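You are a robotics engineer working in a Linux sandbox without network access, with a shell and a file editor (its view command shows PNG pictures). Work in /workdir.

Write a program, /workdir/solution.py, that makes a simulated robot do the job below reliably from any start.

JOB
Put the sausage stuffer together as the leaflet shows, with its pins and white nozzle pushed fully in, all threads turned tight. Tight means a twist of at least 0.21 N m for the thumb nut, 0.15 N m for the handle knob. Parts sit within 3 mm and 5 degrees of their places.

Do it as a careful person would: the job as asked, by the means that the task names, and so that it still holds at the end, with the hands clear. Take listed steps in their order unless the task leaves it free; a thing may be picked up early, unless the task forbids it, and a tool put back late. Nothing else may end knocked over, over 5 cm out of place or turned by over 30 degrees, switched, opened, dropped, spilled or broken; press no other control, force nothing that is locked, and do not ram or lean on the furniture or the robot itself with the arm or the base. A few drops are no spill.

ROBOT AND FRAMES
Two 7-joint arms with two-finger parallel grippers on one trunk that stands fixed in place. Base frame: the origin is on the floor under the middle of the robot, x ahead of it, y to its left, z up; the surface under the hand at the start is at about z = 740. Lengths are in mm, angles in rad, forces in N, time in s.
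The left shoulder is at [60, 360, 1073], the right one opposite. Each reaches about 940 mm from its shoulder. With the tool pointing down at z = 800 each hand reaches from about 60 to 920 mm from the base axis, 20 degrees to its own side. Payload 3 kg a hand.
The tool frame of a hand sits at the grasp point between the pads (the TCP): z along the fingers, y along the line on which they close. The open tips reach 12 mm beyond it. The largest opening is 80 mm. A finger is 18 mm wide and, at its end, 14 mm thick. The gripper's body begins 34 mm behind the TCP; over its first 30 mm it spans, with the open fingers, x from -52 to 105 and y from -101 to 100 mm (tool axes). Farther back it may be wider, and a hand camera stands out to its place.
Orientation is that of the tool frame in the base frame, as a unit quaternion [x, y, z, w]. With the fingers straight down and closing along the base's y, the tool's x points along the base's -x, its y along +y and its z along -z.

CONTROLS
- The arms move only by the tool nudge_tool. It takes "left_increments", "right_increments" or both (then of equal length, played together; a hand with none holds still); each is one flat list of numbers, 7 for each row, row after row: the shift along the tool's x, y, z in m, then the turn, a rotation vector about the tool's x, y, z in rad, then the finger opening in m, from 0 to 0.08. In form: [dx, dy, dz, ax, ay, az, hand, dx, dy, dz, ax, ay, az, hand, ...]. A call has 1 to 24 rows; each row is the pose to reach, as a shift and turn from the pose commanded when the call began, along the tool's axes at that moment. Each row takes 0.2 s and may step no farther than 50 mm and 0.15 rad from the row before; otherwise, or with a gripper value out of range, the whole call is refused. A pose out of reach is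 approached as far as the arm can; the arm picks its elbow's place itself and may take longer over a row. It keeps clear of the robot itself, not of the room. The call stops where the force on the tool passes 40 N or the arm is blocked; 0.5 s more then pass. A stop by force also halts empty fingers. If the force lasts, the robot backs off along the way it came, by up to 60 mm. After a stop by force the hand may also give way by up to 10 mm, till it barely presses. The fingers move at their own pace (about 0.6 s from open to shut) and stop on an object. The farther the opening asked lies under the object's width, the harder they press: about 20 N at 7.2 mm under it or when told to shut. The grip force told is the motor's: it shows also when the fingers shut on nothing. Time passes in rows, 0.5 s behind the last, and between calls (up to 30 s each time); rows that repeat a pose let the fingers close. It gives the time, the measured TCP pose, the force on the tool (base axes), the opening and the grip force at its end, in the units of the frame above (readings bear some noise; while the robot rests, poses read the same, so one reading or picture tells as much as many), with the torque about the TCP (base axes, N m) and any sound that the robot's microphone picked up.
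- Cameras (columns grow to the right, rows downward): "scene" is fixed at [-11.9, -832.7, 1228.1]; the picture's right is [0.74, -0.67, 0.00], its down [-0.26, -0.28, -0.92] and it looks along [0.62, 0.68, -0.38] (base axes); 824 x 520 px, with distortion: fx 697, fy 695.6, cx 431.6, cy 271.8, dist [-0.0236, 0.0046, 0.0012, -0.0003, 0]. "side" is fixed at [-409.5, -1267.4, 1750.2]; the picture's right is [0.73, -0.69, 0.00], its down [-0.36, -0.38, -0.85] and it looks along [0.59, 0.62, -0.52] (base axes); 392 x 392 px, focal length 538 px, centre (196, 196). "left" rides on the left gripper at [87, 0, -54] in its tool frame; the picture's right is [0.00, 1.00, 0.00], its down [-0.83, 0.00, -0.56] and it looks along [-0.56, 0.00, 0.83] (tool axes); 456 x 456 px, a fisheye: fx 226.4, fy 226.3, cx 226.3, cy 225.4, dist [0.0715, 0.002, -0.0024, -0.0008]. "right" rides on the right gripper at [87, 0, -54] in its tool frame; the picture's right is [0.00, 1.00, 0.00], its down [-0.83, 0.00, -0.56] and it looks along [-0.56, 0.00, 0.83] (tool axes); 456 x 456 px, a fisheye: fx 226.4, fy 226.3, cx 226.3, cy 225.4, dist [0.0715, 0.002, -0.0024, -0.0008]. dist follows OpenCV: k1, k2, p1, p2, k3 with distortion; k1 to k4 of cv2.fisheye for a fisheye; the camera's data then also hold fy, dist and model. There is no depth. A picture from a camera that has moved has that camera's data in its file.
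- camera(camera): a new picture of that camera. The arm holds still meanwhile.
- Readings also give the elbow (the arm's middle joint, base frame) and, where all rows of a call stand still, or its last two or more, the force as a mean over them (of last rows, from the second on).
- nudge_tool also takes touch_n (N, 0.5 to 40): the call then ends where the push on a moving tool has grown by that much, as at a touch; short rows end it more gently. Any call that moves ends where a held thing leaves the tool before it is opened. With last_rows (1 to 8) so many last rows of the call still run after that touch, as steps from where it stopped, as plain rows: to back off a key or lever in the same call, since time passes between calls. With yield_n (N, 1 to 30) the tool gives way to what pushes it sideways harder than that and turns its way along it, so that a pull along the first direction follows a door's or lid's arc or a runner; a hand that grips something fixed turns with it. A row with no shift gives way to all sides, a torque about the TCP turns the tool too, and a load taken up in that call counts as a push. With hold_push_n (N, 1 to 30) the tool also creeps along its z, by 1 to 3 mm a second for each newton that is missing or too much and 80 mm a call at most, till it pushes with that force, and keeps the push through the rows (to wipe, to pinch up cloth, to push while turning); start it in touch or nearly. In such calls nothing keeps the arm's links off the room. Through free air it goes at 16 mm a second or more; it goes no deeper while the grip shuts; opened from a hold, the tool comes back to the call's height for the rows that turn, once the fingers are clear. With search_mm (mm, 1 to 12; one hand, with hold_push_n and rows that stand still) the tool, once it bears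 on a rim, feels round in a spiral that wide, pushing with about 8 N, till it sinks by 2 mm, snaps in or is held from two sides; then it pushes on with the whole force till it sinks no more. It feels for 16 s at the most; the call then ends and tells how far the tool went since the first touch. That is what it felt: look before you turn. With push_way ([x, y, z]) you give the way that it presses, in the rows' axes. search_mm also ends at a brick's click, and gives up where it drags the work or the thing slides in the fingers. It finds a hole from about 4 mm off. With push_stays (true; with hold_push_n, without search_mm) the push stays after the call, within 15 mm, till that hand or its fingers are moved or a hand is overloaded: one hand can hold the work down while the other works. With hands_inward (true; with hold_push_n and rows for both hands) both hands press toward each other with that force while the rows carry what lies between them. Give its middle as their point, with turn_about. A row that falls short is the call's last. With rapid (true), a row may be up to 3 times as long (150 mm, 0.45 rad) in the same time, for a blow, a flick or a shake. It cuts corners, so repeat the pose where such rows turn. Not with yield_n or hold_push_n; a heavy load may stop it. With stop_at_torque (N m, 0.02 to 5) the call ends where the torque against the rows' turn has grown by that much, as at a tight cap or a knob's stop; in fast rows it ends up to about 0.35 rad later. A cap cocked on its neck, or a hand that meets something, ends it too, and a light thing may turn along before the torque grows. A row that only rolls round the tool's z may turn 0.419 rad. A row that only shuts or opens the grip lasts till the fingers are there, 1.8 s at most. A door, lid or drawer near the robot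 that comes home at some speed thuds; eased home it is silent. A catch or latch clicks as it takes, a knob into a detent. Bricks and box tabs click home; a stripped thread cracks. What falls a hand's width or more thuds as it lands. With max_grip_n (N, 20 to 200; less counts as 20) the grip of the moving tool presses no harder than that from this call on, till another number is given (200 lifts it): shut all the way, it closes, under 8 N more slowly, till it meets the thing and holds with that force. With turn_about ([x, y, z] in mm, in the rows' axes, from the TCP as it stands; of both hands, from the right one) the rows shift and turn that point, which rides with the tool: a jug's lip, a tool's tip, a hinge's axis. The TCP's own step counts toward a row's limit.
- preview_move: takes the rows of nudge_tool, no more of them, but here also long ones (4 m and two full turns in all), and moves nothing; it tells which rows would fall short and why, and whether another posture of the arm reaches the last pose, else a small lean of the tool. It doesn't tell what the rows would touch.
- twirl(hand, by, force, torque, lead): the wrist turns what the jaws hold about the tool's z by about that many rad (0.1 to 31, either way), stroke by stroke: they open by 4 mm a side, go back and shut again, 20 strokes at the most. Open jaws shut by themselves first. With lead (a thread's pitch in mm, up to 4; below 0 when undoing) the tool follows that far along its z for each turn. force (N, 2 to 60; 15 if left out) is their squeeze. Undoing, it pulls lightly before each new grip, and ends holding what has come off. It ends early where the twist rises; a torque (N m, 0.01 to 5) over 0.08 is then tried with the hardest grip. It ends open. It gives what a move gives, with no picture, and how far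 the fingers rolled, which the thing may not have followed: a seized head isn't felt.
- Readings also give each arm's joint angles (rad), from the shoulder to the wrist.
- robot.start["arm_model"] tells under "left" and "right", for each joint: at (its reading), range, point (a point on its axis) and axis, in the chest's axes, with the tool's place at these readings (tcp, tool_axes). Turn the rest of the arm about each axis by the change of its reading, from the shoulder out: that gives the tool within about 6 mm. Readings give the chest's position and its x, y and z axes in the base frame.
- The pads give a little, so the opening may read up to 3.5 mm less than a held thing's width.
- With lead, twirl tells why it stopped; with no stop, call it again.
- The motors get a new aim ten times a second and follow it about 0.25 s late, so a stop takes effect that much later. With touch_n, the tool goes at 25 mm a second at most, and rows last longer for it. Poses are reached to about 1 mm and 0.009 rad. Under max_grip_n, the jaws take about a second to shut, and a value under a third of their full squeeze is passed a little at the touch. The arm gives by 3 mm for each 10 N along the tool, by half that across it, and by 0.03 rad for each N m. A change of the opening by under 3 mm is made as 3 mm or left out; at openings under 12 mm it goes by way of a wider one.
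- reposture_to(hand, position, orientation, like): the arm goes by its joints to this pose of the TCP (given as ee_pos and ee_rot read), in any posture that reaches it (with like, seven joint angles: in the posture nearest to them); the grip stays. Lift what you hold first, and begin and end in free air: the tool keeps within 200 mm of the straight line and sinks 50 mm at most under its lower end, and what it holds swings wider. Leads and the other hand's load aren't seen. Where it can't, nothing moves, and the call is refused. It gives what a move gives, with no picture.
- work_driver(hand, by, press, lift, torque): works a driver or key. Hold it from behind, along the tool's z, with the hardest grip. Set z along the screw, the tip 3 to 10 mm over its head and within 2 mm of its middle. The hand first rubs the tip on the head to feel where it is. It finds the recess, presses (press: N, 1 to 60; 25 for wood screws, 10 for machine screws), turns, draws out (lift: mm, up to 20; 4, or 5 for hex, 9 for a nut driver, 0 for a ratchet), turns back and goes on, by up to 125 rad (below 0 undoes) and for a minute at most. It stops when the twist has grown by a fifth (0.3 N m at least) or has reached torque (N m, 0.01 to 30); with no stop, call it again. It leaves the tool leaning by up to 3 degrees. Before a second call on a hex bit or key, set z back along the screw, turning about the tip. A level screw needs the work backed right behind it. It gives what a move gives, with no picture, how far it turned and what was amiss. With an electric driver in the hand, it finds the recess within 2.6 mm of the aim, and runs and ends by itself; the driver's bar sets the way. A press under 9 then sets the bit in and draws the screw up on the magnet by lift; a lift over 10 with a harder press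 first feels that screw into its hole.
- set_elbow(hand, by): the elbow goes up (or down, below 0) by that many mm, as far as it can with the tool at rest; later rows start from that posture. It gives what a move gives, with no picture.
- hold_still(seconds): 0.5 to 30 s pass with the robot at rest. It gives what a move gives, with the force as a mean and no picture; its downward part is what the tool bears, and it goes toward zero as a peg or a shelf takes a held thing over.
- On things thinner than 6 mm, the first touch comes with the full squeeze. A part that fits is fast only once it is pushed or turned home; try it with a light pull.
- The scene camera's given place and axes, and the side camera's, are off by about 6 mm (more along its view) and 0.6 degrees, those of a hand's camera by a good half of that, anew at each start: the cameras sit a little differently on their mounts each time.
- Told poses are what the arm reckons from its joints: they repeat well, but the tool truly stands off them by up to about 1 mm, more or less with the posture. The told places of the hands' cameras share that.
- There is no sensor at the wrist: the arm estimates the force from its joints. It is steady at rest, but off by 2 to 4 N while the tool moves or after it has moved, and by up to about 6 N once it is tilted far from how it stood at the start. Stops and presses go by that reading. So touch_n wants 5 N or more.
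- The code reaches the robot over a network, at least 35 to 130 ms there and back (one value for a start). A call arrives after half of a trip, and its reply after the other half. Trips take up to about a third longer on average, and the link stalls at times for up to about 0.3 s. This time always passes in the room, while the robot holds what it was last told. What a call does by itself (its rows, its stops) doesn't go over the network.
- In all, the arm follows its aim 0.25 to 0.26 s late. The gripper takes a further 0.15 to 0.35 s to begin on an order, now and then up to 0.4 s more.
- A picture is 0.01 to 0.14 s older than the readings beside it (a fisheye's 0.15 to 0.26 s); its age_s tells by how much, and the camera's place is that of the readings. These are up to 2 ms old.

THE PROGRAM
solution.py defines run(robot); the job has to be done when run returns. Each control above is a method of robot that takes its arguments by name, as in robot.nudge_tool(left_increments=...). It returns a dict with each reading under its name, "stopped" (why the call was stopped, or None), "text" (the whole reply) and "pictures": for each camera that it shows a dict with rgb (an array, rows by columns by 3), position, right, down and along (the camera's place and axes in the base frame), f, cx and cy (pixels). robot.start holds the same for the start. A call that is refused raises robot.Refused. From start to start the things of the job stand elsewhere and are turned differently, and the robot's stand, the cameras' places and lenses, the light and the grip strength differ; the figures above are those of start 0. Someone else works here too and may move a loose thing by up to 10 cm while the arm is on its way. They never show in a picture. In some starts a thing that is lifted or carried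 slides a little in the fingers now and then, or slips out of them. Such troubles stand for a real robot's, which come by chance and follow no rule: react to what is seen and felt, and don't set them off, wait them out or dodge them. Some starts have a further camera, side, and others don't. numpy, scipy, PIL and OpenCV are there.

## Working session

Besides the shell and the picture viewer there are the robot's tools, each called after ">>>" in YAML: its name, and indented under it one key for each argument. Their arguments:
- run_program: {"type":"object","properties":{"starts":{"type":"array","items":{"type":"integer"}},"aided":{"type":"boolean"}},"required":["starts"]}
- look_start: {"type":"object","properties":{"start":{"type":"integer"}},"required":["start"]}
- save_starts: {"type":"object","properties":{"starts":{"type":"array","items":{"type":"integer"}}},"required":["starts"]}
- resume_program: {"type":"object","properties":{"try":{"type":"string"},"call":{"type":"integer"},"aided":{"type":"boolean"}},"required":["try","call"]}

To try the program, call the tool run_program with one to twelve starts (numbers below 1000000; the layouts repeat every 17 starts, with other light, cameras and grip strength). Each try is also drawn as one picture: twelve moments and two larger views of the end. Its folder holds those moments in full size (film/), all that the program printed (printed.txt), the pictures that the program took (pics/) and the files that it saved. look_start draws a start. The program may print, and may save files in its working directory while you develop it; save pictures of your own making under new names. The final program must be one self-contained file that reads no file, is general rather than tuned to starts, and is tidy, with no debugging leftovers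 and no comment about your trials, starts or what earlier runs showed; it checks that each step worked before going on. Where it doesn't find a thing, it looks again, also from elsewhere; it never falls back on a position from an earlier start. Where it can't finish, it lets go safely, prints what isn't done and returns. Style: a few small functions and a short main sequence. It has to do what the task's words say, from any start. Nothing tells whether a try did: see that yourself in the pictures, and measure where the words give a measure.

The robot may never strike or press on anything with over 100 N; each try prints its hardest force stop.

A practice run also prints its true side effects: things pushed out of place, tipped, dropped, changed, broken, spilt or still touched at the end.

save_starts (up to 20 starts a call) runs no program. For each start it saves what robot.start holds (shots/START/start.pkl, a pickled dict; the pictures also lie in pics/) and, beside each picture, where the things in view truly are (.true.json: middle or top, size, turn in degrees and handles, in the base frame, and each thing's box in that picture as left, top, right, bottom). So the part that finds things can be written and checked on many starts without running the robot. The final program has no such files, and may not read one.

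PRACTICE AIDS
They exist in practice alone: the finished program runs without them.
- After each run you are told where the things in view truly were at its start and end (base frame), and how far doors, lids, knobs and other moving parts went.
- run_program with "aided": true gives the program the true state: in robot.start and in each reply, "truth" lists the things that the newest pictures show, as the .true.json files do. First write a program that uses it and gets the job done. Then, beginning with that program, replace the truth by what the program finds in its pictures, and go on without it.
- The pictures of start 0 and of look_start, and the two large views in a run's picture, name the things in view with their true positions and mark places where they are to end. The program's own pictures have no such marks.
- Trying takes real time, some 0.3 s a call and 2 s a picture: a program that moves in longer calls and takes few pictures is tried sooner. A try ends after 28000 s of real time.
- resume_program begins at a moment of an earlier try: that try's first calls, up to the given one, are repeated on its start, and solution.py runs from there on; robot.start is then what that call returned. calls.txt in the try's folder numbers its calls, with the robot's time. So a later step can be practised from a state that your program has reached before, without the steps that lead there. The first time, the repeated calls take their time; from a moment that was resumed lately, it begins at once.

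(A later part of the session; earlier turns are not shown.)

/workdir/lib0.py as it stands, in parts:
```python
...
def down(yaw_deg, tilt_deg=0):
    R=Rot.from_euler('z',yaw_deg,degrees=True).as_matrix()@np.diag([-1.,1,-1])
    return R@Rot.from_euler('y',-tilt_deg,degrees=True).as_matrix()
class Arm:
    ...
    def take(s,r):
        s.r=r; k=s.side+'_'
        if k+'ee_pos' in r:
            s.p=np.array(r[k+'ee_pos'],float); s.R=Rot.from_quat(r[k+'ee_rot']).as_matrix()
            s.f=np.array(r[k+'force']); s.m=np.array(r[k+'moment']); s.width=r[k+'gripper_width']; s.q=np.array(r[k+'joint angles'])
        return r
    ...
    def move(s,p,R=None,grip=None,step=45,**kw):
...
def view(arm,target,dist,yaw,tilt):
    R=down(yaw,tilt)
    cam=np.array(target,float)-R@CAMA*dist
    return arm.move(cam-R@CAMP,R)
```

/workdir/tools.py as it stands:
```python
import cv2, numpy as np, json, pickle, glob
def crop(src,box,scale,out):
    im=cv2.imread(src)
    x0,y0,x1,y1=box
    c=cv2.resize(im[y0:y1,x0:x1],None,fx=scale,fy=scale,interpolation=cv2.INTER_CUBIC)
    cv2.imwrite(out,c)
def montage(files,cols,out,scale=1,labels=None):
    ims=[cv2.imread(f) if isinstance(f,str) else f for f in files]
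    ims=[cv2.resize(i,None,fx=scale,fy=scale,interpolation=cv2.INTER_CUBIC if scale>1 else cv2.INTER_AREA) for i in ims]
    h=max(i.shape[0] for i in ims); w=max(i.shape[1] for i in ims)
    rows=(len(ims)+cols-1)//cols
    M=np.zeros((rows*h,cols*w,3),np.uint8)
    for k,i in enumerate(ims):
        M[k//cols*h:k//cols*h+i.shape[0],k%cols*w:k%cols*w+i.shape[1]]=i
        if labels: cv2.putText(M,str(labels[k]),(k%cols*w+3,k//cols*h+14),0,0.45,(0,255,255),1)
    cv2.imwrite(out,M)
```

View /workdir/v/a.png

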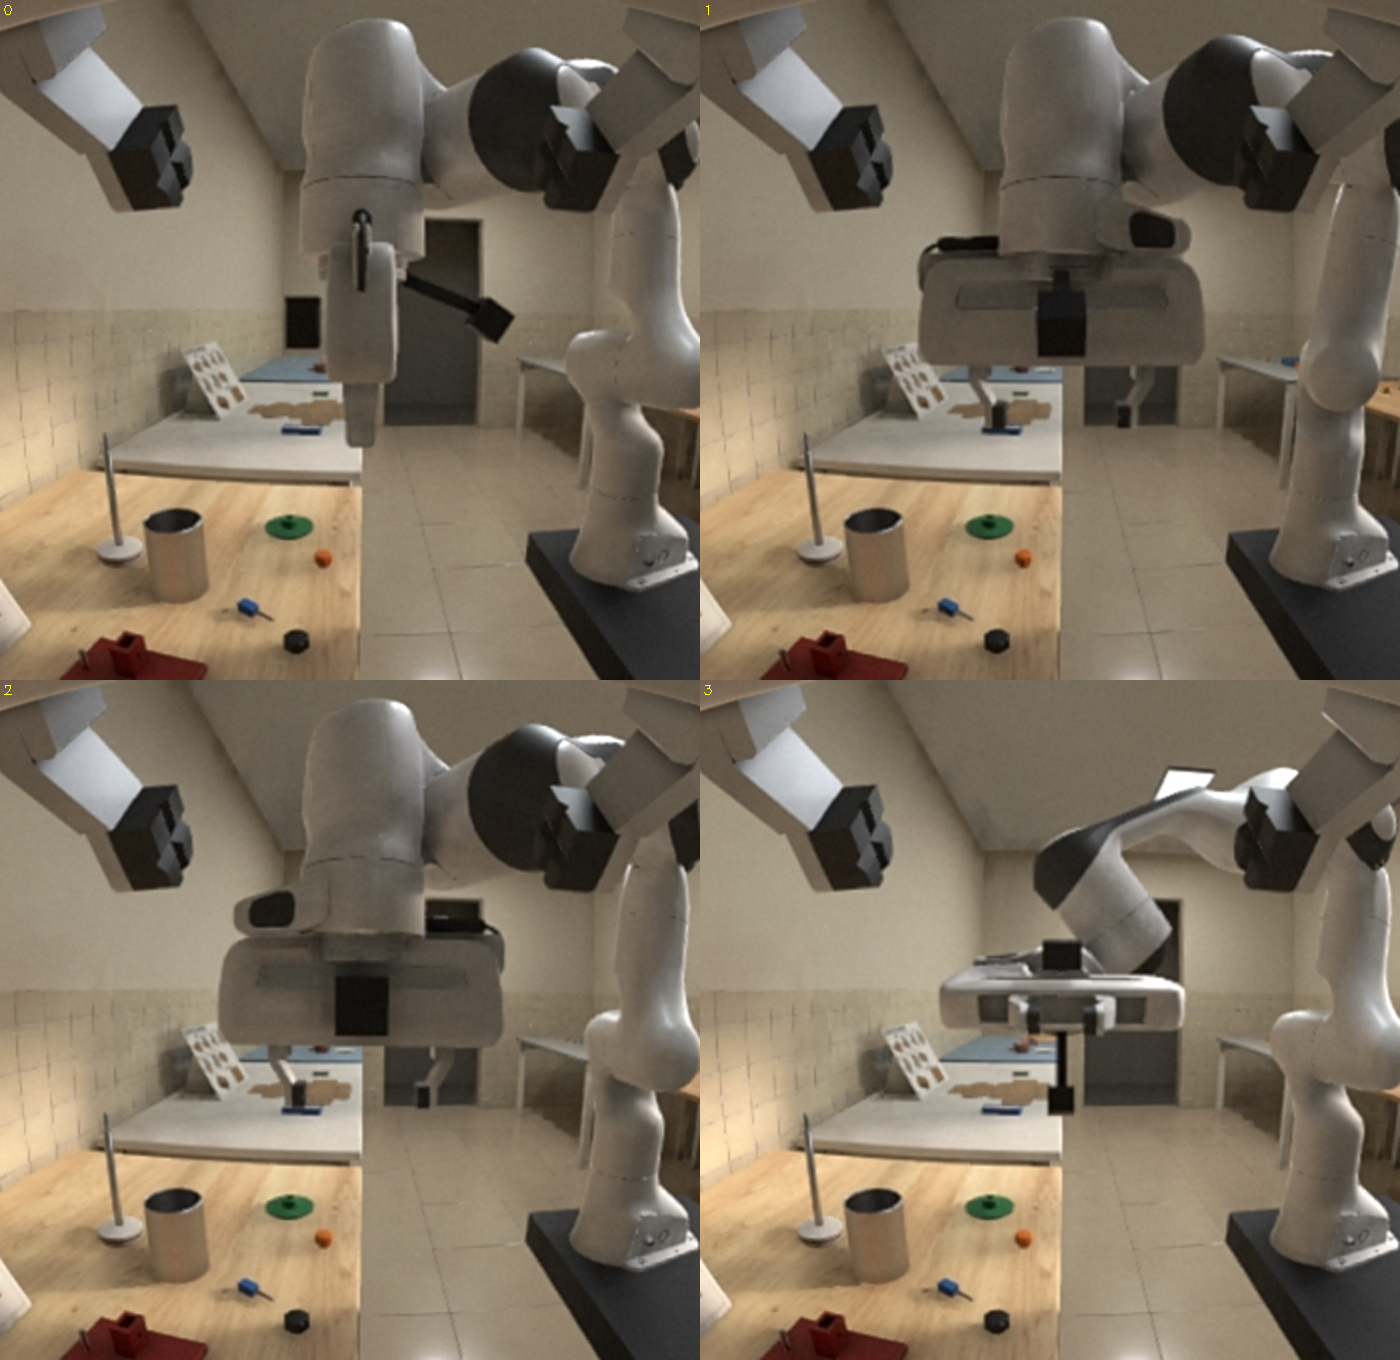

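```bash
cd /workdir; cat > solution.py <<'E'
exec(open('/workdir/lib0.py').read())
def run(robot):
    R=Arm(robot,'right'); L=Arm(robot,'left')
    def base(r): return [ (t['centre'],t['yaw'],t['tilt']) for t in r.get('truth',[]) if 'base' in t['name']]
    a=np.radians(-96); ex=np.array([np.cos(a),np.sin(a),0]); ey=np.array([-np.sin(a),np.cos(a),0])
    s=np.array([739,-25,0.])+ex*90+ey*5
    Rg=down(-96)
    R.move(s+[0,0,960],Rg,grip=60)
    R.move(s+[0,0,860],Rg,grip=60)
    R.move(s+[0,0,778],Rg,step=15)
    for g in (200,70,40,200):
        r=R.move(R.p,Rg,grip=0,max_grip_n=g); print(g,R.width,R.f,r['right_gripper_force'])
        r=R.move(R.p,Rg,grip=0); print(R.width,R.f,r['right_gripper_force'])
    for i in range(6):
        r=R.move(R.p+ex*8,Rg,step=4); print(r['stopped'],R.p,R.width,R.f,R.m,r['right_gripper_force'],base(r))
    for i in range(6):
        r=R.move(R.p-ey*8,Rg,step=4); print(r['stopped'],R.p,R.width,R.f,R.m,r['right_gripper_force'],base(r))
    R.move(R.p,grip=60);R.move(R.p+[0,0,150])
E
```

```text
(no output)
```

>>> run_program:
  starts: [5]
  aided: true

```text
start 5: the program ran to its end; ended at 29 s after 25 calls; force stops 0; side effects: none; picture: runs/006_start5/film.png
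truly, at the start (base frame, mm): stuffer base middle [739.0, -25.0, 768.0], turned -96.0 degrees; column middle [752.0, 324.0, 834.0], turned -73.0 degrees; lock pin middle [619.0, -256.0, 748.0], turned 59.0 degrees; column middle [769.0, 272.0, 834.0], turned -73.0 degrees; lock pin middle [589.0, 370.0, 748.0], turned -88.0 degrees; stuffer barrel middle [751.0, -321.0, 797.0], turned 15.0 degrees; wide nozzle middle [700.0, 258.0, 770.0], turned -54.0 degrees; plunger middle [883.0, -371.0, 850.0], turned -69.0 degrees; barrel cover middle [613.0, -517.0, 754.0], turned -8.0 degrees; cross bar middle [873.0, 230.0, 746.0], turned -91.0 degrees; plunger handle middle [590.0, 71.0, 748.0], turned 114.0 degrees; narrow nozzle middle [784.0, 221.0, 827.0], turned -73.0 degrees; thumb nut middle [556.0, -60.0, 751.0], turned -6.0 degrees; thumb nut middle [556.0, -195.0, 751.0], turned -147.0 degrees; handle knob middle [539.0, -398.0, 752.0], turned -82.0 degrees; parts holder middle [731.0, 266.0, 767.0], turned -73.0 degrees
truly, at the end (base frame, mm): stuffer base middle [736.0, -40.0, 768.0], turned -96.0 degrees; column middle [752.0, 324.0, 834.0], turned -73.0 degrees; lock pin middle [619.0, -256.0, 748.0], turned 59.0 degrees; column middle [769.0, 272.0, 834.0], turned -73.0 degrees; lock pin middle [589.0, 370.0, 748.0], turned -88.0 degrees; stuffer barrel middle [751.0, -321.0, 797.0], turned 15.0 degrees; wide nozzle middle [700.0, 258.0, 770.0], turned -54.0 degrees; plunger middle [883.0, -371.0, 850.0], turned -69.0 degrees; barrel cover middle [613.0, -517.0, 754.0], turned -8.0 degrees; cross bar middle [873.0, 230.0, 746.0], turned -91.0 degrees; plunger handle middle [590.0, 71.0, 748.0], turned 114.0 degrees; narrow nozzle middle [784.0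, 221.0, 827.0], turned -73.0 degrees; thumb nut middle [556.0, -60.0, 751.0], turned -6.0 degrees; thumb nut middle [556.0, -195.0, 751.0], turned -147.0 degrees; handle knob middle [539.0, -398.0, 752.0], turned -82.0 degrees; parts holder middle [731.0, 266.0, 767.0], turned -73.0 degrees
200 25.9 [-2.7 -0.1 -0.5] 20.7
25.9 [-2.3 -0.1 -0.3] 21.4
70 25.9 [-3.   0.1 -0.7] 20.8
25.9 [-3.   0.2 -0.7] 21.0
40 25.9 [-2.8  0.1 -0.5] 21.0
25.9 [-3.1  0.6  0.4] 21.4
200 25.9 [-3.1  0.8 -0.6] 20.9
25.9 [-3.   0.1 -0.7] 21.2
None [ 733.3 -115.6  778.2] 26.3 [ 4.3 12.9 -0.9] [ 0.01 -0.09 -0.31] 20.5 [([739.0, -25.0, 768.0], -96.0, 0)]
None [ 732.4 -122.5  778.7] 26.3 [ 2.8 14.2 -1.1] [ 0.23 -0.09 -0.36] 20.9 [([738.0, -26.0, 768.0], -96.0, 0)]
None [ 731.5 -129.2  778.7] 25.9 [-0.6 13.2 -1.4] [ 0.28 -0.3  -0.25] 21.1 [([738.0, -29.0, 768.0], -96.0, 0)]
None [ 730.5 -137.7  778.7] 25.9 [-3.4 12.6  0. ] [ 0.21 -0.12  0.11] 20.9 [([737.0, -33.0, 768.0], -96.0, 0)]
None [ 729.2 -146.8  778.5] 25.9 [ 0.3 11.6 -1.4] [ 0.09 -0.31 -0.02] 20.9 [([736.0, -38.0, 768.0], -96.0, 0)]
None [ 728.6 -153.3  778.6] 25.9 [ 1.9 12.9 -2. ] [ 0.28 -0.11  0.13] 20.6 [([736.0, -40.0, 768.0], -96.0, 0)]
stopped in row 3 (right hand): the held thing left the tool; the commanded pose is now the measured one [ 723.7 -162.1  778.5] 0.0 [ 1.  -4.1 -2. ] [0.48 0.07 0.09] 16.3 [([736.0, -40.0, 768.0], -96.0, 0)]
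None [ 715.6 -161.6  778.4] 0.0 [-0.1 -3.6 -0.7] [ 0.49 -0.11  0.14] 16.2 [([736.0, -40.0, 768.0], -96.0, 0)]
None [ 708.  -160.2  778.3] 0.0 [ 0.2 -2.4 -1. ] [0.39 0.07 0.17] 16.4 [([736.0, -40.0, 768.0], -96.0, 0)]
None [ 699.7 -159.1  778.5] 0.0 [ 0.4 -1.8 -1.5] [ 0.21 -0.01  0.2 ] 16.0 [([736.0, -40.0, 768.0], -96.0, 0)]
None [ 692.5 -159.1  778.8] 0.0 [ 0.3 -3.2 -0.9] [0.46 0.05 0.13] 16.2 [([736.0, -40.0, 768.0], -96.0, 0)]
None [ 684.2 -157.9  778.9] 0.0 [-0.4 -3.  -0.9] [0.47 0.03 0.02] 16.5 [([736.0, -40.0, 768.0], -96.0, 0)]
```

```bash
cd /workdir
cat > geo0.py <<'E'
import numpy as np, cv2, pickle
from scipy.spatial.transform import Rotation as Rot
def pose(p=(0,0,0),yaw=0,R=None):
    T=np.eye(4); T[:3,:3]=Rot.from_euler('z',yaw,degrees=True).as_matrix() if R is None else R; T[:3,3]=p; return T
def ap(T,p): return np.asarray(p,float)@T[:3,:3].T+T[:3,3]
def campose(pic):
    R=np.array([pic['right'],pic['down'],pic['along']]).T
    return pose(pic['position'],R=Rot.from_matrix(R).as_matrix())
def proj(pic,C,P):
    q=(P-C[:3,3])@C[:3,:3]
    r=np.hypot(q[...,0],q[...,1])+1e-9; th=np.arctan2(r,q[...,2]); k=pic['dist']; t2=th*th
    d=th*(1+t2*(k[0]+t2*(k[1]+t2*(k[2]+t2*k[3]))))/r
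    return np.stack([pic['f']*q[...,0]*d+pic['cx'],pic['fy']*q[...,1]*d+pic['cy']],-1)
def ortho(pic,T,ax,c,ur,vr,s,C=None,grid=10,gain=1.0):
    C=campose(pic) if C is None else C
    u,v=np.meshgrid(np.arange(ur[0],ur[1],1/s),np.arange(vr[1],vr[0],-1/s))
    P={'z':(u,v,0*u+c),'y':(u,0*u+c,v),'x':(0*u+c,u,v)}[ax]
    px=proj(pic,C,ap(T,np.stack(P,-1))).astype(np.float32)
    im=cv2.remap(pic['rgb'][...,::-1].copy(),px[...,0],px[...,1],cv2.INTER_CUBIC)
    im=(255*(im/255.)**(1/gain)).astype(np.uint8)
    for a in np.arange(np.ceil(ur[0]/grid)*grid,ur[1],grid):
        x=int(round((a-ur[0])*s))
        for b in np.arange(np.ceil(vr[0]/grid)*grid,vr[1],grid):
            y=int(round((vr[1]-b)*s)); cv2.circle(im,(x,y),1,(255,255,0),-1)
            if a==np.ceil(ur[0]/grid)*grid and b%(2*grid)==0: cv2.putText(im,str(int(b)),(0,y),0,0.35,(255,255,255),1)
        if a%(2*grid)==0: cv2.putText(im,str(int(a)),(x-8,im.shape[0]-3),0,0.35,(255,255,255),1)
    return im
E
python3 -c "
from geo0 import *; from tools import *
D=pickle.load(open('D5.pkl','rb'))
T=pose([739,-25,740],-96)
ims=[ortho(D[1]['pic'],T,'z',12,(-135,135),(-85,85),3.4,gain=1.5),ortho(D[4]['pic'],T,'z',56,(-135,135),(-85,85),3.4,gain=1.5),ortho(D[2]['pic'],T,'y',-7,(-135,135),(-10,80),3.4,gain=1.5),ortho(D[2]['pic'],T,'y',-60,(-135,135),(-10,80),3.4,gain=1.5)]
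montage(ims,2,'v/a.png')
"
```

```text
(no output)
```

View /workdir/v/a.png

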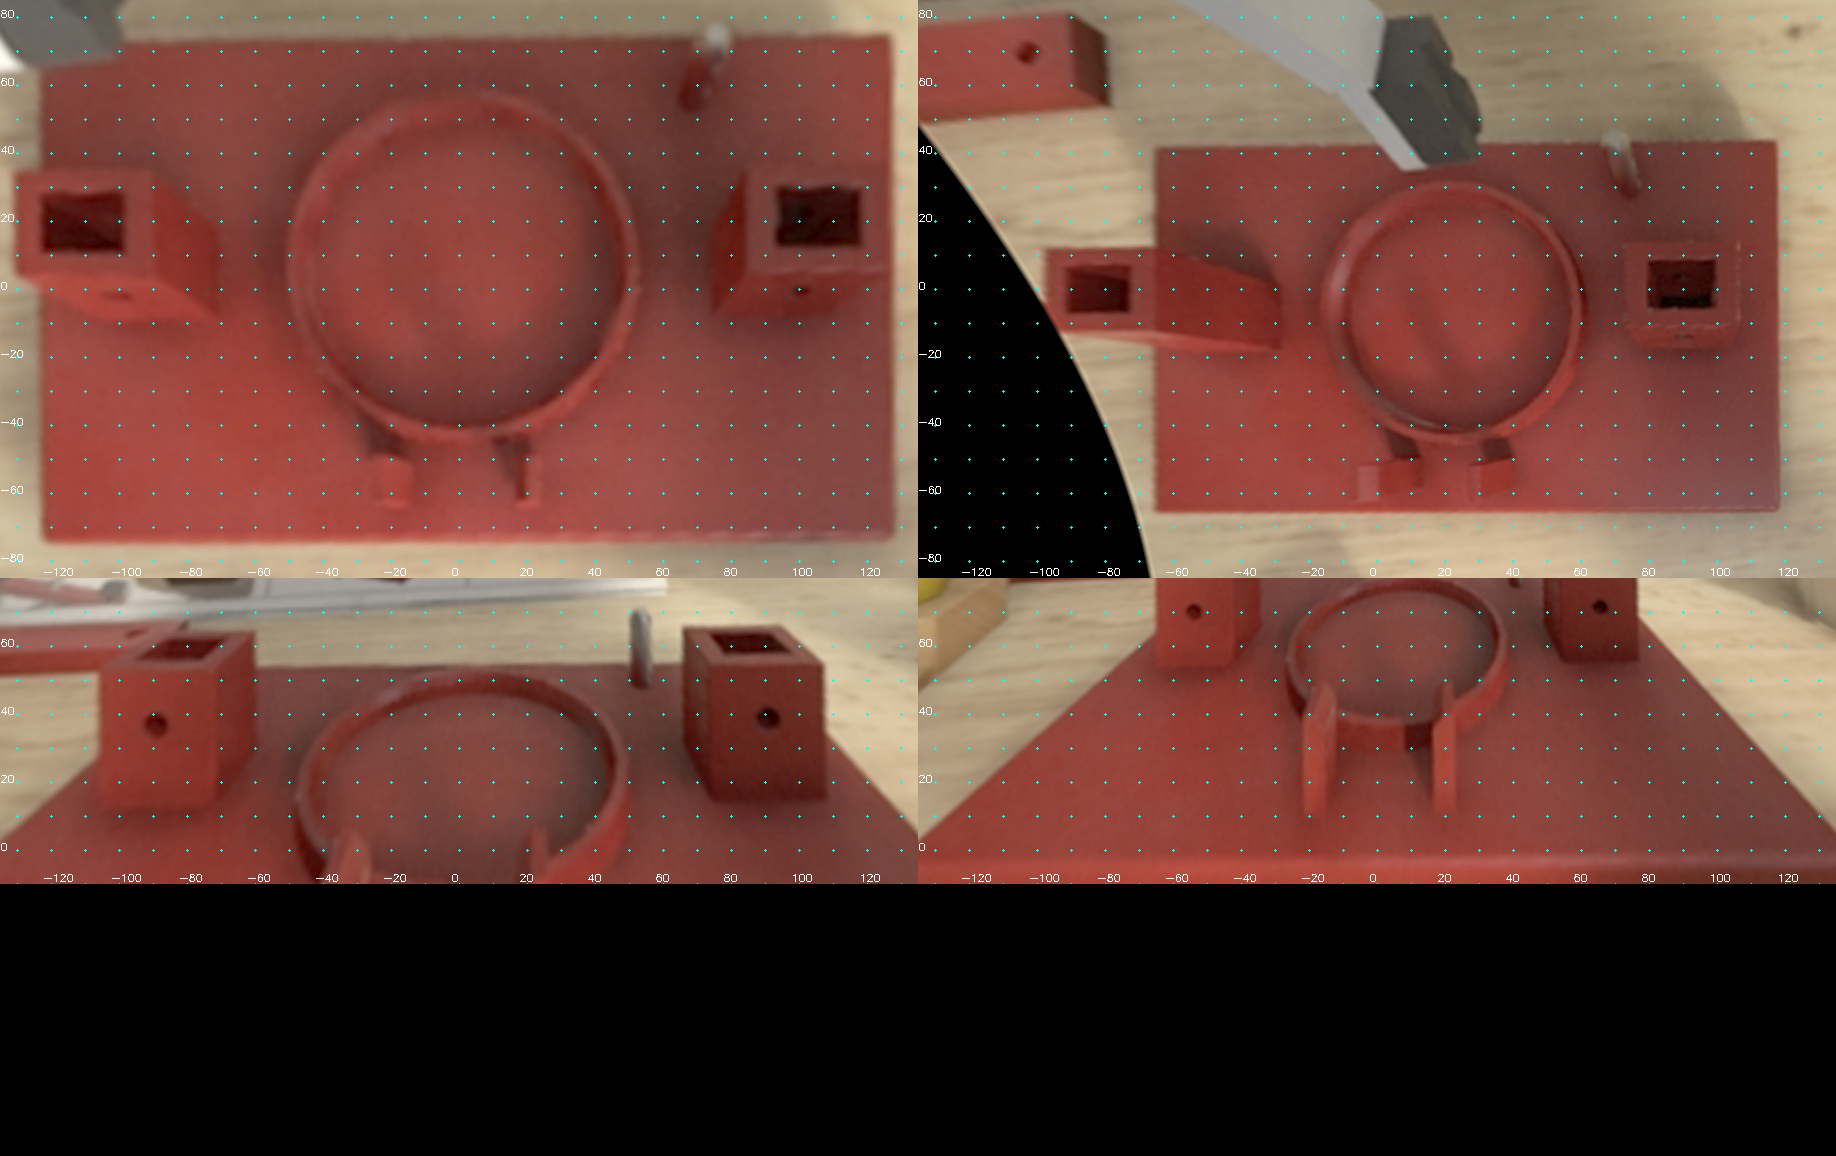

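```bash
cd /workdir; cat > vis.py <<'E'
import cv2
import numpy as np
from scipy.spatial.transform import Rotation

def pose(at=(0, 0, 0), yaw=0.0, pitch=0.0, roll=0.0):
    T = np.eye(4)
    T[:3, :3] = Rotation.from_euler("ZYX", [yaw, pitch, roll], degrees=True).as_matrix()
    T[:3, 3] = at
    return T

def twist(v):
    T = np.eye(4)
    T[:3, :3] = Rotation.from_rotvec(v[3:]).as_matrix()
    T[:3, 3] = v[:3]
    return T

def inv(T):
    return np.linalg.inv(T)

def apply(T, points):
    return np.asarray(points, float) @ T[:3, :3].T + T[:3, 3]

class Box:
    def __init__(self, x, y, z, solid=True, frame=np.eye(4), seen=True):
        lo, hi = np.array([x, y, z], float).T
        self.frame, self.half, self.solid, self.seen = frame @ pose((lo + hi) / 2), np.abs(hi - lo) / 2, solid, seen

    def edges(self, eye, step):
        points, tangents = [], []
        for a in range(3):
            if self.half[a] > 0.5:
                n = int(2 * self.half[a] / step + 1.37)
                for s, t in ((1, 1), (1, -1), (-1, 1), (-1, -1)):
                    p = np.stack([(2 * np.arange(n) + 1) / n - 1, np.full(n, s), np.full(n, t)], 1)
                    points.append(np.roll(p, a, 1) * self.half)
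                    tangents.append(np.tile(np.eye(3)[a], (n, 1)))
        return np.vstack(points), np.vstack(tangents)

    def span(self, eye, rays):
        a, b = (-self.half + 0.2 - eye) / rays, (self.half - 0.2 - eye) / rays
        return np.minimum(a, b).max(1), np.maximum(a, b).min(1)

    def distance(self, p):
        q = np.abs(p) - self.half
        return np.linalg.norm(np.maximum(q, 0), axis=-1) + np.minimum(q.max(-1), 0)

class Round:
    def __init__(self, radius, z, at=(0, 0), solid=True, frame=np.eye(4), seen=True):
        self.r = np.broadcast_to(np.array(radius, float), 2)
        self.frame, self.solid, self.seen = frame @ pose((*at, (z[0] + z[1]) / 2)), solid, seen
        self.half = np.array([self.r.max(), self.r.max(), (z[1] - z[0]) / 2])

    def edges(self, eye, step):
        h = self.half[2]
        n = max(int(2 * np.pi * self.r.max() / step + 0.37), 12)
        c, s = np.cos(np.arange(n) * 2 * np.pi / n), np.sin(np.arange(n) * 2 * np.pi / n)
        ends = list(zip(self.r, (-h, h)))[:2 if h > 0 else 1]
        points = [np.stack([r * c, r * s, np.full(n, z)], 1) for r, z in ends]
        tangents = [np.stack([-s, c, 0 * c], 1)] * len(ends)
        if h > 0:
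            reach = (self.r.mean() + (self.r[1] - self.r[0]) * eye[2] / (2 * h)) / np.hypot(*eye[:2])
            n = int(2 * h / step + 1.37)
            for side in (-1, 1):
                a = np.arctan2(eye[1], eye[0]) + side * np.arccos(np.clip(reach, -1, 1))
                low, high = (np.array([r * np.cos(a), r * np.sin(a), z]) for r, z in ends)
                points.append(low + np.outer((np.arange(n) + 0.5) / n, high - low))
                tangents.append(np.tile((high - low) / (2 * h), (n, 1)))
        return np.vstack(points), np.vstack(tangents)

    def span(self, eye, rays):
        h, r = self.half[2] - 0.2, self.r.min() - 0.2
        a, b = (-h - eye[2]) / rays[:, 2], (h - eye[2]) / rays[:, 2]
        flat = (rays[:, :2] ** 2).sum(1)
        middle = -rays[:, :2] @ eye[:2] / flat
        square = middle ** 2 - (eye[:2] @ eye[:2] - r * r) / flat
        root = np.sign(square) * np.sqrt(np.abs(square))
        return np.maximum(np.minimum(a, b), middle - root), np.minimum(np.maximum(a, b), middle + root)

    def distance(self, p):
        r = np.interp(p[..., 2], [-self.half[2], self.half[2]], self.r)
        q = np.stack([np.hypot(p[..., 0], p[..., 1]) - r, np.abs(p[..., 2]) - self.half[2]], -1)
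        return np.linalg.norm(np.maximum(q, 0), axis=-1) + np.minimum(q.max(-1), 0)

def hand_shapes(opening):
    shapes = [Box((-22, 22), (-102, 102), (-62, -34)), Box((-31, 31), (-102, 102), (-104, -62))]
    for s in (-1, 1):
        y = opening / 2
        shapes += [Box((-9, 9), (s * y, s * (y + 14)), (-8, 12)), Box((-11, 11), (s * (y + 4), s * (y + 27)), (-34, -8))]
    return shapes

class View:
    def __init__(self, picture, tool, opening, mount):
        self.rgb = picture["rgb"].astype(np.float32)
        self.lens = picture
        self.tool, self.opening, self.mount = tool, opening, mount
        self.told = np.eye(4)
        self.told[:3, :3] = Rotation.from_matrix(np.array([picture[k] for k in ("right", "down", "along")]).T).as_matrix()
        self.told[:3, 3] = picture["position"]

    def frame(self):
        return self.told @ twist(self.mount)

    def project(self, points):
        q = apply(inv(self.frame()), points)
        r = np.hypot(q[..., 0], q[..., 1]) + 1e-9
        angle = np.arctan2(r, q[..., 2])
        bent = angle * np.polyval([*self.lens["dist"][::-1], 1], angle ** 2) / r
        return q[..., :2] * bent[..., None] * [self.lens["f"], self.lens["fy"]] + [self.lens["cx"], self.lens["cy"]]

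    def sample(self, pixels, image=None):
        px = pixels.astype(np.float32)
        return cv2.remap(self.rgb if image is None else image, px[..., 0], px[..., 1], cv2.INTER_CUBIC, borderMode=cv2.BORDER_REPLICATE)

    def sees(self, points, scene):
        eye = self.frame()[:3, 3]
        px = self.project(points) - [self.lens["cx"], self.lens["cy"]]
        free = (np.abs(px).max(1) < 218) & (np.hypot(*px.T) < 250)
        for T, shapes in [*scene, (self.tool, hand_shapes(self.opening))]:
            for shape in shapes:
                if shape.solid:
                    F = inv(T @ shape.frame)
                    near, far = shape.span(apply(F, eye), (points - eye) @ F[:3, :3].T + 1e-9)
                    free &= ~((near < far) & (near < 1) & (far > 0))
        return free

def outline(shapes, eye, step):
    points, tangents = [], []
    for shape in shapes:
        if shape.seen:
            p, t = shape.edges(apply(inv(shape.frame), eye), step)
            points.append(apply(shape.frame, p))
            tangents.append(t @ shape.frame[:3, :3].T)
    return np.vstack(points), np.vstack(tangents)

def find_edges(view, points, tangents, reach):
    px = view.project(points)
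    along = view.project(points + 0.1 * tangents) - px
    along /= np.linalg.norm(along, axis=1, keepdims=True) + 1e-12
    normal = along[:, ::-1] * [1, -1]
    s = np.arange(-np.ceil(reach) - 1, np.ceil(reach) + 1.1, 0.5)
    line = px[:, None] + s[:, None] * normal[:, None]
    profile = sum(view.sample(line + k * along[:, None]) for k in (-1, 0, 1)) / 3
    slope = np.linalg.norm(profile[:, 2:] - profile[:, :-2], axis=2)
    a, b, c = slope[:, :-2], slope[:, 1:-1], slope[:, 2:]
    best = np.argmax(b * (b >= a) * (b >= c) * np.exp(-(s[2:-2] / reach) ** 2), 1)
    a, b, c = (v[np.arange(len(px)), best] for v in (a, b, c))
    peak = (b >= a) & (b >= c)
    offset = s[2:-2][best] + 0.25 * peak * (c - a) / np.maximum(2 * b - a - c, 1e-6)
    return px + offset[:, None] * normal, normal, b * peak
E
cat > dims.py <<'E'
from vis import *
import pickle
from tools import montage
def mkview(d,mounts):
    T=np.eye(4); T[:3,:3]=d['R']; T[:3,3]=d['p']
    return View(d['pic'],T,d.get('open',80),mounts[d['side']])
def offline(model,P,free,views,mounts=(),reaches=(8,6,4,3,2,1.5,1.5,1.2,1.2),step=2.0,extra=lambda P:[],prior=3.0,verbose=True):
    """model(P)-> list of (T,shapes)"""
    P=dict(P); P0=dict(P)
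    for reach in reaches:
        obs=[]
        sc=model(P)
        for v in views:
            for i,(T,sh) in enumerate(sc):
                eye=apply(inv(T),v.frame()[:3,3]); p,t=outline(sh,eye,step)
                ok=v.sees(apply(T,p),sc+extra(P))
                if ok.sum()<3: continue
                f,n,g=find_edges(v,apply(T,p[ok]),t[ok]@T[:3,:3].T,reach)
                obs.append((v,i,eye,ok,f,n,np.clip(g/12,0,1)**2))
        def res():
            sc=model(P); out=[]
            for v,i,eye,ok,f,n,w in obs:
                T,sh=sc[i]; p,_=outline(sh,eye,step)
                if len(p)!=len(ok): out.append(np.zeros(len(f))+np.nan); continue
                out.append(((v.project(apply(T,p[ok]))-f)*n).sum(1))
            return np.concatenate(out)
        w0=np.concatenate([o[-1] for o in obs]); r=res(); J=[]
        for k in free:
            P[k]+=1e-4; J.append((res()-r)/1e-4); P[k]-=1e-4
        pr=[1/prior]*len(free); pv=[P[k]-P0[k] for k in free]
        for m in mounts:
            for j in range(6):
                m[j]+=1e-6; J.append((res()-r)/1e-6); m[j]-=1e-6
                pr.append(1/3 if j<3 else 1/0.006); pv.append(m[j])
        J=np.nan_to_num(np.array(J).T); pr=np.array(pr); pv=np.array(pv); d=np.zeros(len(pr))
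        for it in range(8):
            e=r+J@d; w=w0/(1+(e/(reach*0.3))**2)**2
            H=J.T@(J*w[:,None])+np.diag(pr**2)
            d=-np.linalg.solve(H,J.T@(w*r)+pr**2*pv)
        for k,x in zip(free,d): P[k]+=x
        for j,m in enumerate(mounts): m+=d[len(free)+6*j:len(free)+6*j+6]
    sd=np.sqrt(np.diag(np.linalg.inv(H)))*0.5
    if verbose:
        print('rms',np.sqrt((w*e*e).sum()/w.sum()).round(3),'inl',(w.sum()/w0.sum()).round(2),' '.join(f'{k}={P[k]:.2f}({s:.2f})' for k,s in zip(free,sd)))
        for m in mounts: print('mount',m[:3].round(2),np.degrees(m[3:]).round(3))
    return P
def overlay(v,sc,s=4,size=None,others=(),step=1.5,gain=1.4,center=None):
    pts=[]
    for T,sh in sc:
        p,_=outline(sh,apply(inv(T),v.frame()[:3,3]),step); p=apply(T,p); pts.append(v.project(p[v.sees(p,list(sc)+list(others))]))
    px=np.vstack(pts)
    if len(px)==0: return np.zeros((50,50,3),np.uint8)
    lo=px.min(0)-8; hi=px.max(0)+8
    if size: s=size/(hi-lo).max()
    M=np.array([[s,0,-lo[0]*s],[0,s,-lo[1]*s]])
    im=cv2.warpAffine(v.rgb,M,tuple(((hi-lo)*s).astype(int)),flags=cv2.INTER_CUBIC)
    im=(255*np.clip(im/255,0,1)**(1/gain)).astype(np.uint8)[...,::-1].copy()
    for q in (px-lo)*s: cv2.circle(im,(int(q[0]*4),int(q[1]*4)),3,(255,255,0),-1,cv2.LINE_AA,2)
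    return im[::-1,::-1].copy()
ALONG_Y=pose(roll=-90)
E
cat > d1.py <<'E'
from dims import *
D=pickle.load(open('D5.pkl','rb')); M={'left':np.zeros(6),'right':np.zeros(6)}
V=[mkview(d,M) for d in D]
P=dict(x=739.+4,y=-25.,yaw=-96.,z=740.,px=125.,py0=-78.,py1=70.,ph=12.,sx=90.,sw=17.,sd=13.,sh=56.,iw=10.7,id=7.7,hz=38.,hr=3.2,ro=48.,ri=44.5,rh=20.,gx=70.,gy=52.,gr=3.5,gh=40.,f0=17.,f1=22.,fy0=-68.,fy1=-54.,fh=42.,ry=0.)
def model(P):
    g=type('o',(),P)
    sh=[Box((-g.px,g.px),(g.py0,g.py1),(0,g.ph)),Round(g.ro,(g.ph,g.rh),(0,g.ry)),Round(g.ri,(g.rh,g.rh),(0,g.ry),solid=False),Round(g.gr,(g.ph,g.gh),(g.gx,g.gy))]
    for s in (-1,1):
        c=s*g.sx
        sh+=[Box((c-g.sw,c+g.sw),(-g.sd,g.sd),(g.ph,g.sh)),Box((c-g.iw,c+g.iw),(-g.id,g.id),(g.sh,g.sh),solid=False),Box((s*g.f0,s*g.f1),(g.fy0,g.fy1),(g.ph,g.fh))]
        sh+=[Round(g.hr,(y,y),(c,-g.hz),solid=False,frame=ALONG_Y) for y in (-g.sd,g.sd)]
    return [(pose((g.x,g.y,g.z),g.yaw),sh)]
P=offline(model,P,['x','y','yaw'],V[:7],[M['right']],reaches=(8,6,4,3))
P=offline(model,P,[k for k in P if k not in('z',)],V[:7],[M['right']],reaches=(3,3,2,2,1.5,1.5,1.2))
pickle.dump((P,M),open('base5.pkl','wb'))
montage([overlay(V[i],model(P),size=900) for i in (2,3,4,6)],2,'v/a.png')
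E
time python3 d1.py
```

```text
rms 0.555 inl 0.39 x=742.85(0.02) y=-25.63(0.02) yaw=-95.88(0.02)
mount [-1.07 -3.89  0.7 ] [-0.945  0.499  0.224]
rms 0.207 inl 0.4 x=742.75(0.03) y=-26.03(0.03) yaw=-95.88(0.02) px=124.01(0.05) py0=-76.94(0.04) py1=69.61(0.07) ph=14.23(0.06) sx=88.16(0.04) sw=16.70(0.03) sd=12.66(0.04) sh=53.93(0.07) iw=10.09(0.04) id=7.23(0.03) hz=37.84(0.13) hr=3.25(0.09) ro=49.34(0.04) ri=46.06(0.04) rh=22.18(0.08) gx=68.18(0.09) gy=50.88(0.13) gr=2.50(0.07) gh=40.65(0.24) f0=15.37(0.05) f1=21.48(0.05) fy0=-66.80(0.07) fy1=-55.10(0.06) fh=40.84(0.15) ry=0.38(0.05)
mount [-1.33 -4.43  2.01] [-1.2    0.548  0.291]
real	0m5.665s
user	0m6.449s
sys	0m0.176s
```

View /workdir/v/a.png

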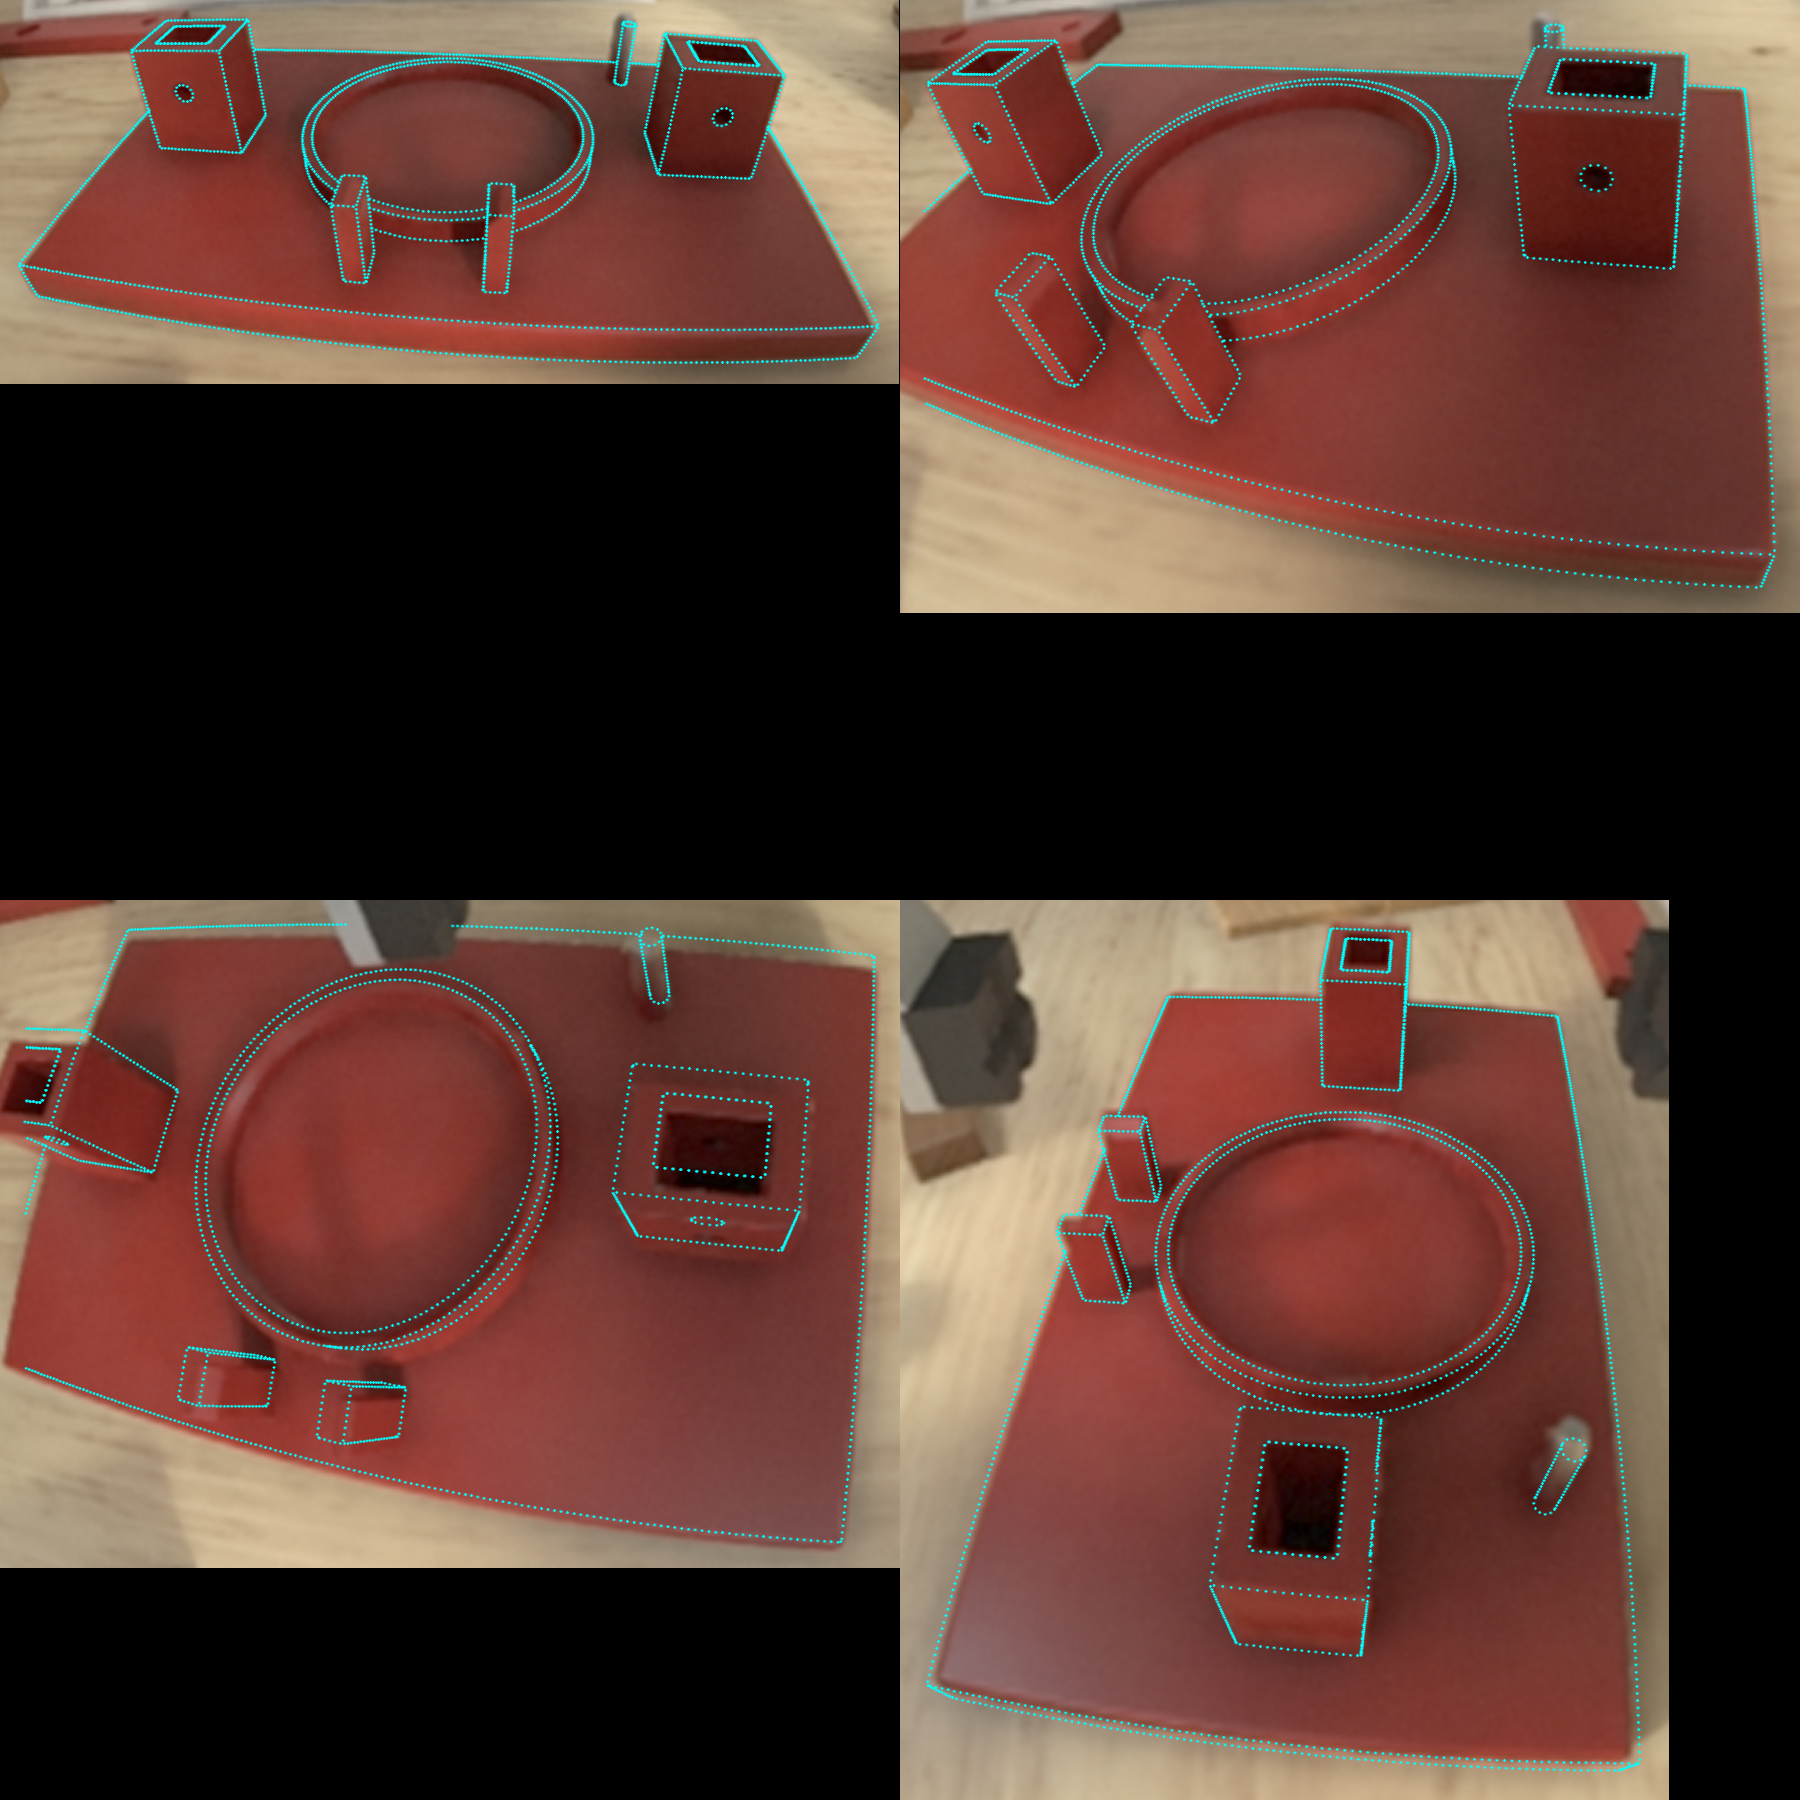

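```bash
cd /workdir; cat > solution.py <<'E'
exec(open('/workdir/lib0.py').read())
def run(robot):
    R=Arm(robot,'right'); L=Arm(robot,'left')
    D=[]
    def shot(A,name,t,d,yaw,tilt):
        r=view(A,t,d,yaw,tilt)
        if r['stopped'] or 'reach' in r['text']: print(name,r['stopped'],'reach')
        p0=A.p
        A.take(robot.hold_still(seconds=0.6)); p1=A.p
        r=A.take(robot.camera(camera=A.side))
        if len(D)<8: print(name,p0,p1-p0,A.p-p1)
        D.append(dict(name=name,pic=r['pictures'][A.side],p=A.p,R=A.R,truth=r.get('truth'),side=A.side,q=A.q,open=A.width))
    def up(A,z=1080,yaw=0):
        A.move([A.p[0],A.p[1],z]); A.move(A.p,down(yaw))
    def get(n,k=0):
        T=[t for t in robot.camera(camera='side')['truth'] if t['name']==n]
        return np.array(sorted(T,key=lambda t:t['centre'][1])[k]['centre'])
    def around(A,name,t,views):
        up(A); A.move([t[0]-40,t[1],1080])
        for d,yaw,tilt in views:
            shot(A,name,t,d,yaw,tilt)
            A.move(A.p+[0,0,60])
    L.move([400,480,1100])
    b=get('stuffer base')
    around(R,'base',b,[(260,0,-25),(220,0,10),(220,45,0),(240,90,0),(260,-45,-10),(260,-90,-10),(200,0,-25)])
    around(R,'nut',get('thumb nut',0),[(135,0,-30),(135,0,15),(135,60,0)])
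    around(R,'cover',get('barrel cover'),[(150,0,-30),(150,0,10),(150,-60,0)])
    around(R,'knob',get('handle knob'),[(135,90,-20),(135,90,15),(135,50,0)])
    around(R,'barrel',get('stuffer barrel')+[0,0,10],[(230,0,-25),(220,40,10),(220,90,0)])
    around(R,'plunger',get('plunger')+[0,0,20],[(260,0,0),(230,0,30),(240,70,20),(250,-40,25)])
    up(R); R.move([450,-450,1100])
    b=get('stuffer base')
    around(L,'base',b,[(260,0,-25),(220,0,10),(220,-45,0),(240,-90,0),(260,45,-10),(260,-135,-10),(200,0,-25)])
    around(L,'pin',get('lock pin',1),[(135,0,-30),(135,0,10),(135,-80,0),(135,60,-10)])
    around(L,'handle',get('plunger handle'),[(150,0,-30),(150,0,10),(150,-70,0)])
    around(L,'bar',get('cross bar'),[(200,0,-20),(200,0,10),(220,-70,0)])
    around(L,'holder',get('wide nozzle')+[30,0,50],[(260,0,-15),(220,0,20),(230,-50,20),(240,-90,10),(240,40,15)])
    up(L)
    pickle.dump(D,open('D.pkl','wb'))
E
```

```text
(no output)
```

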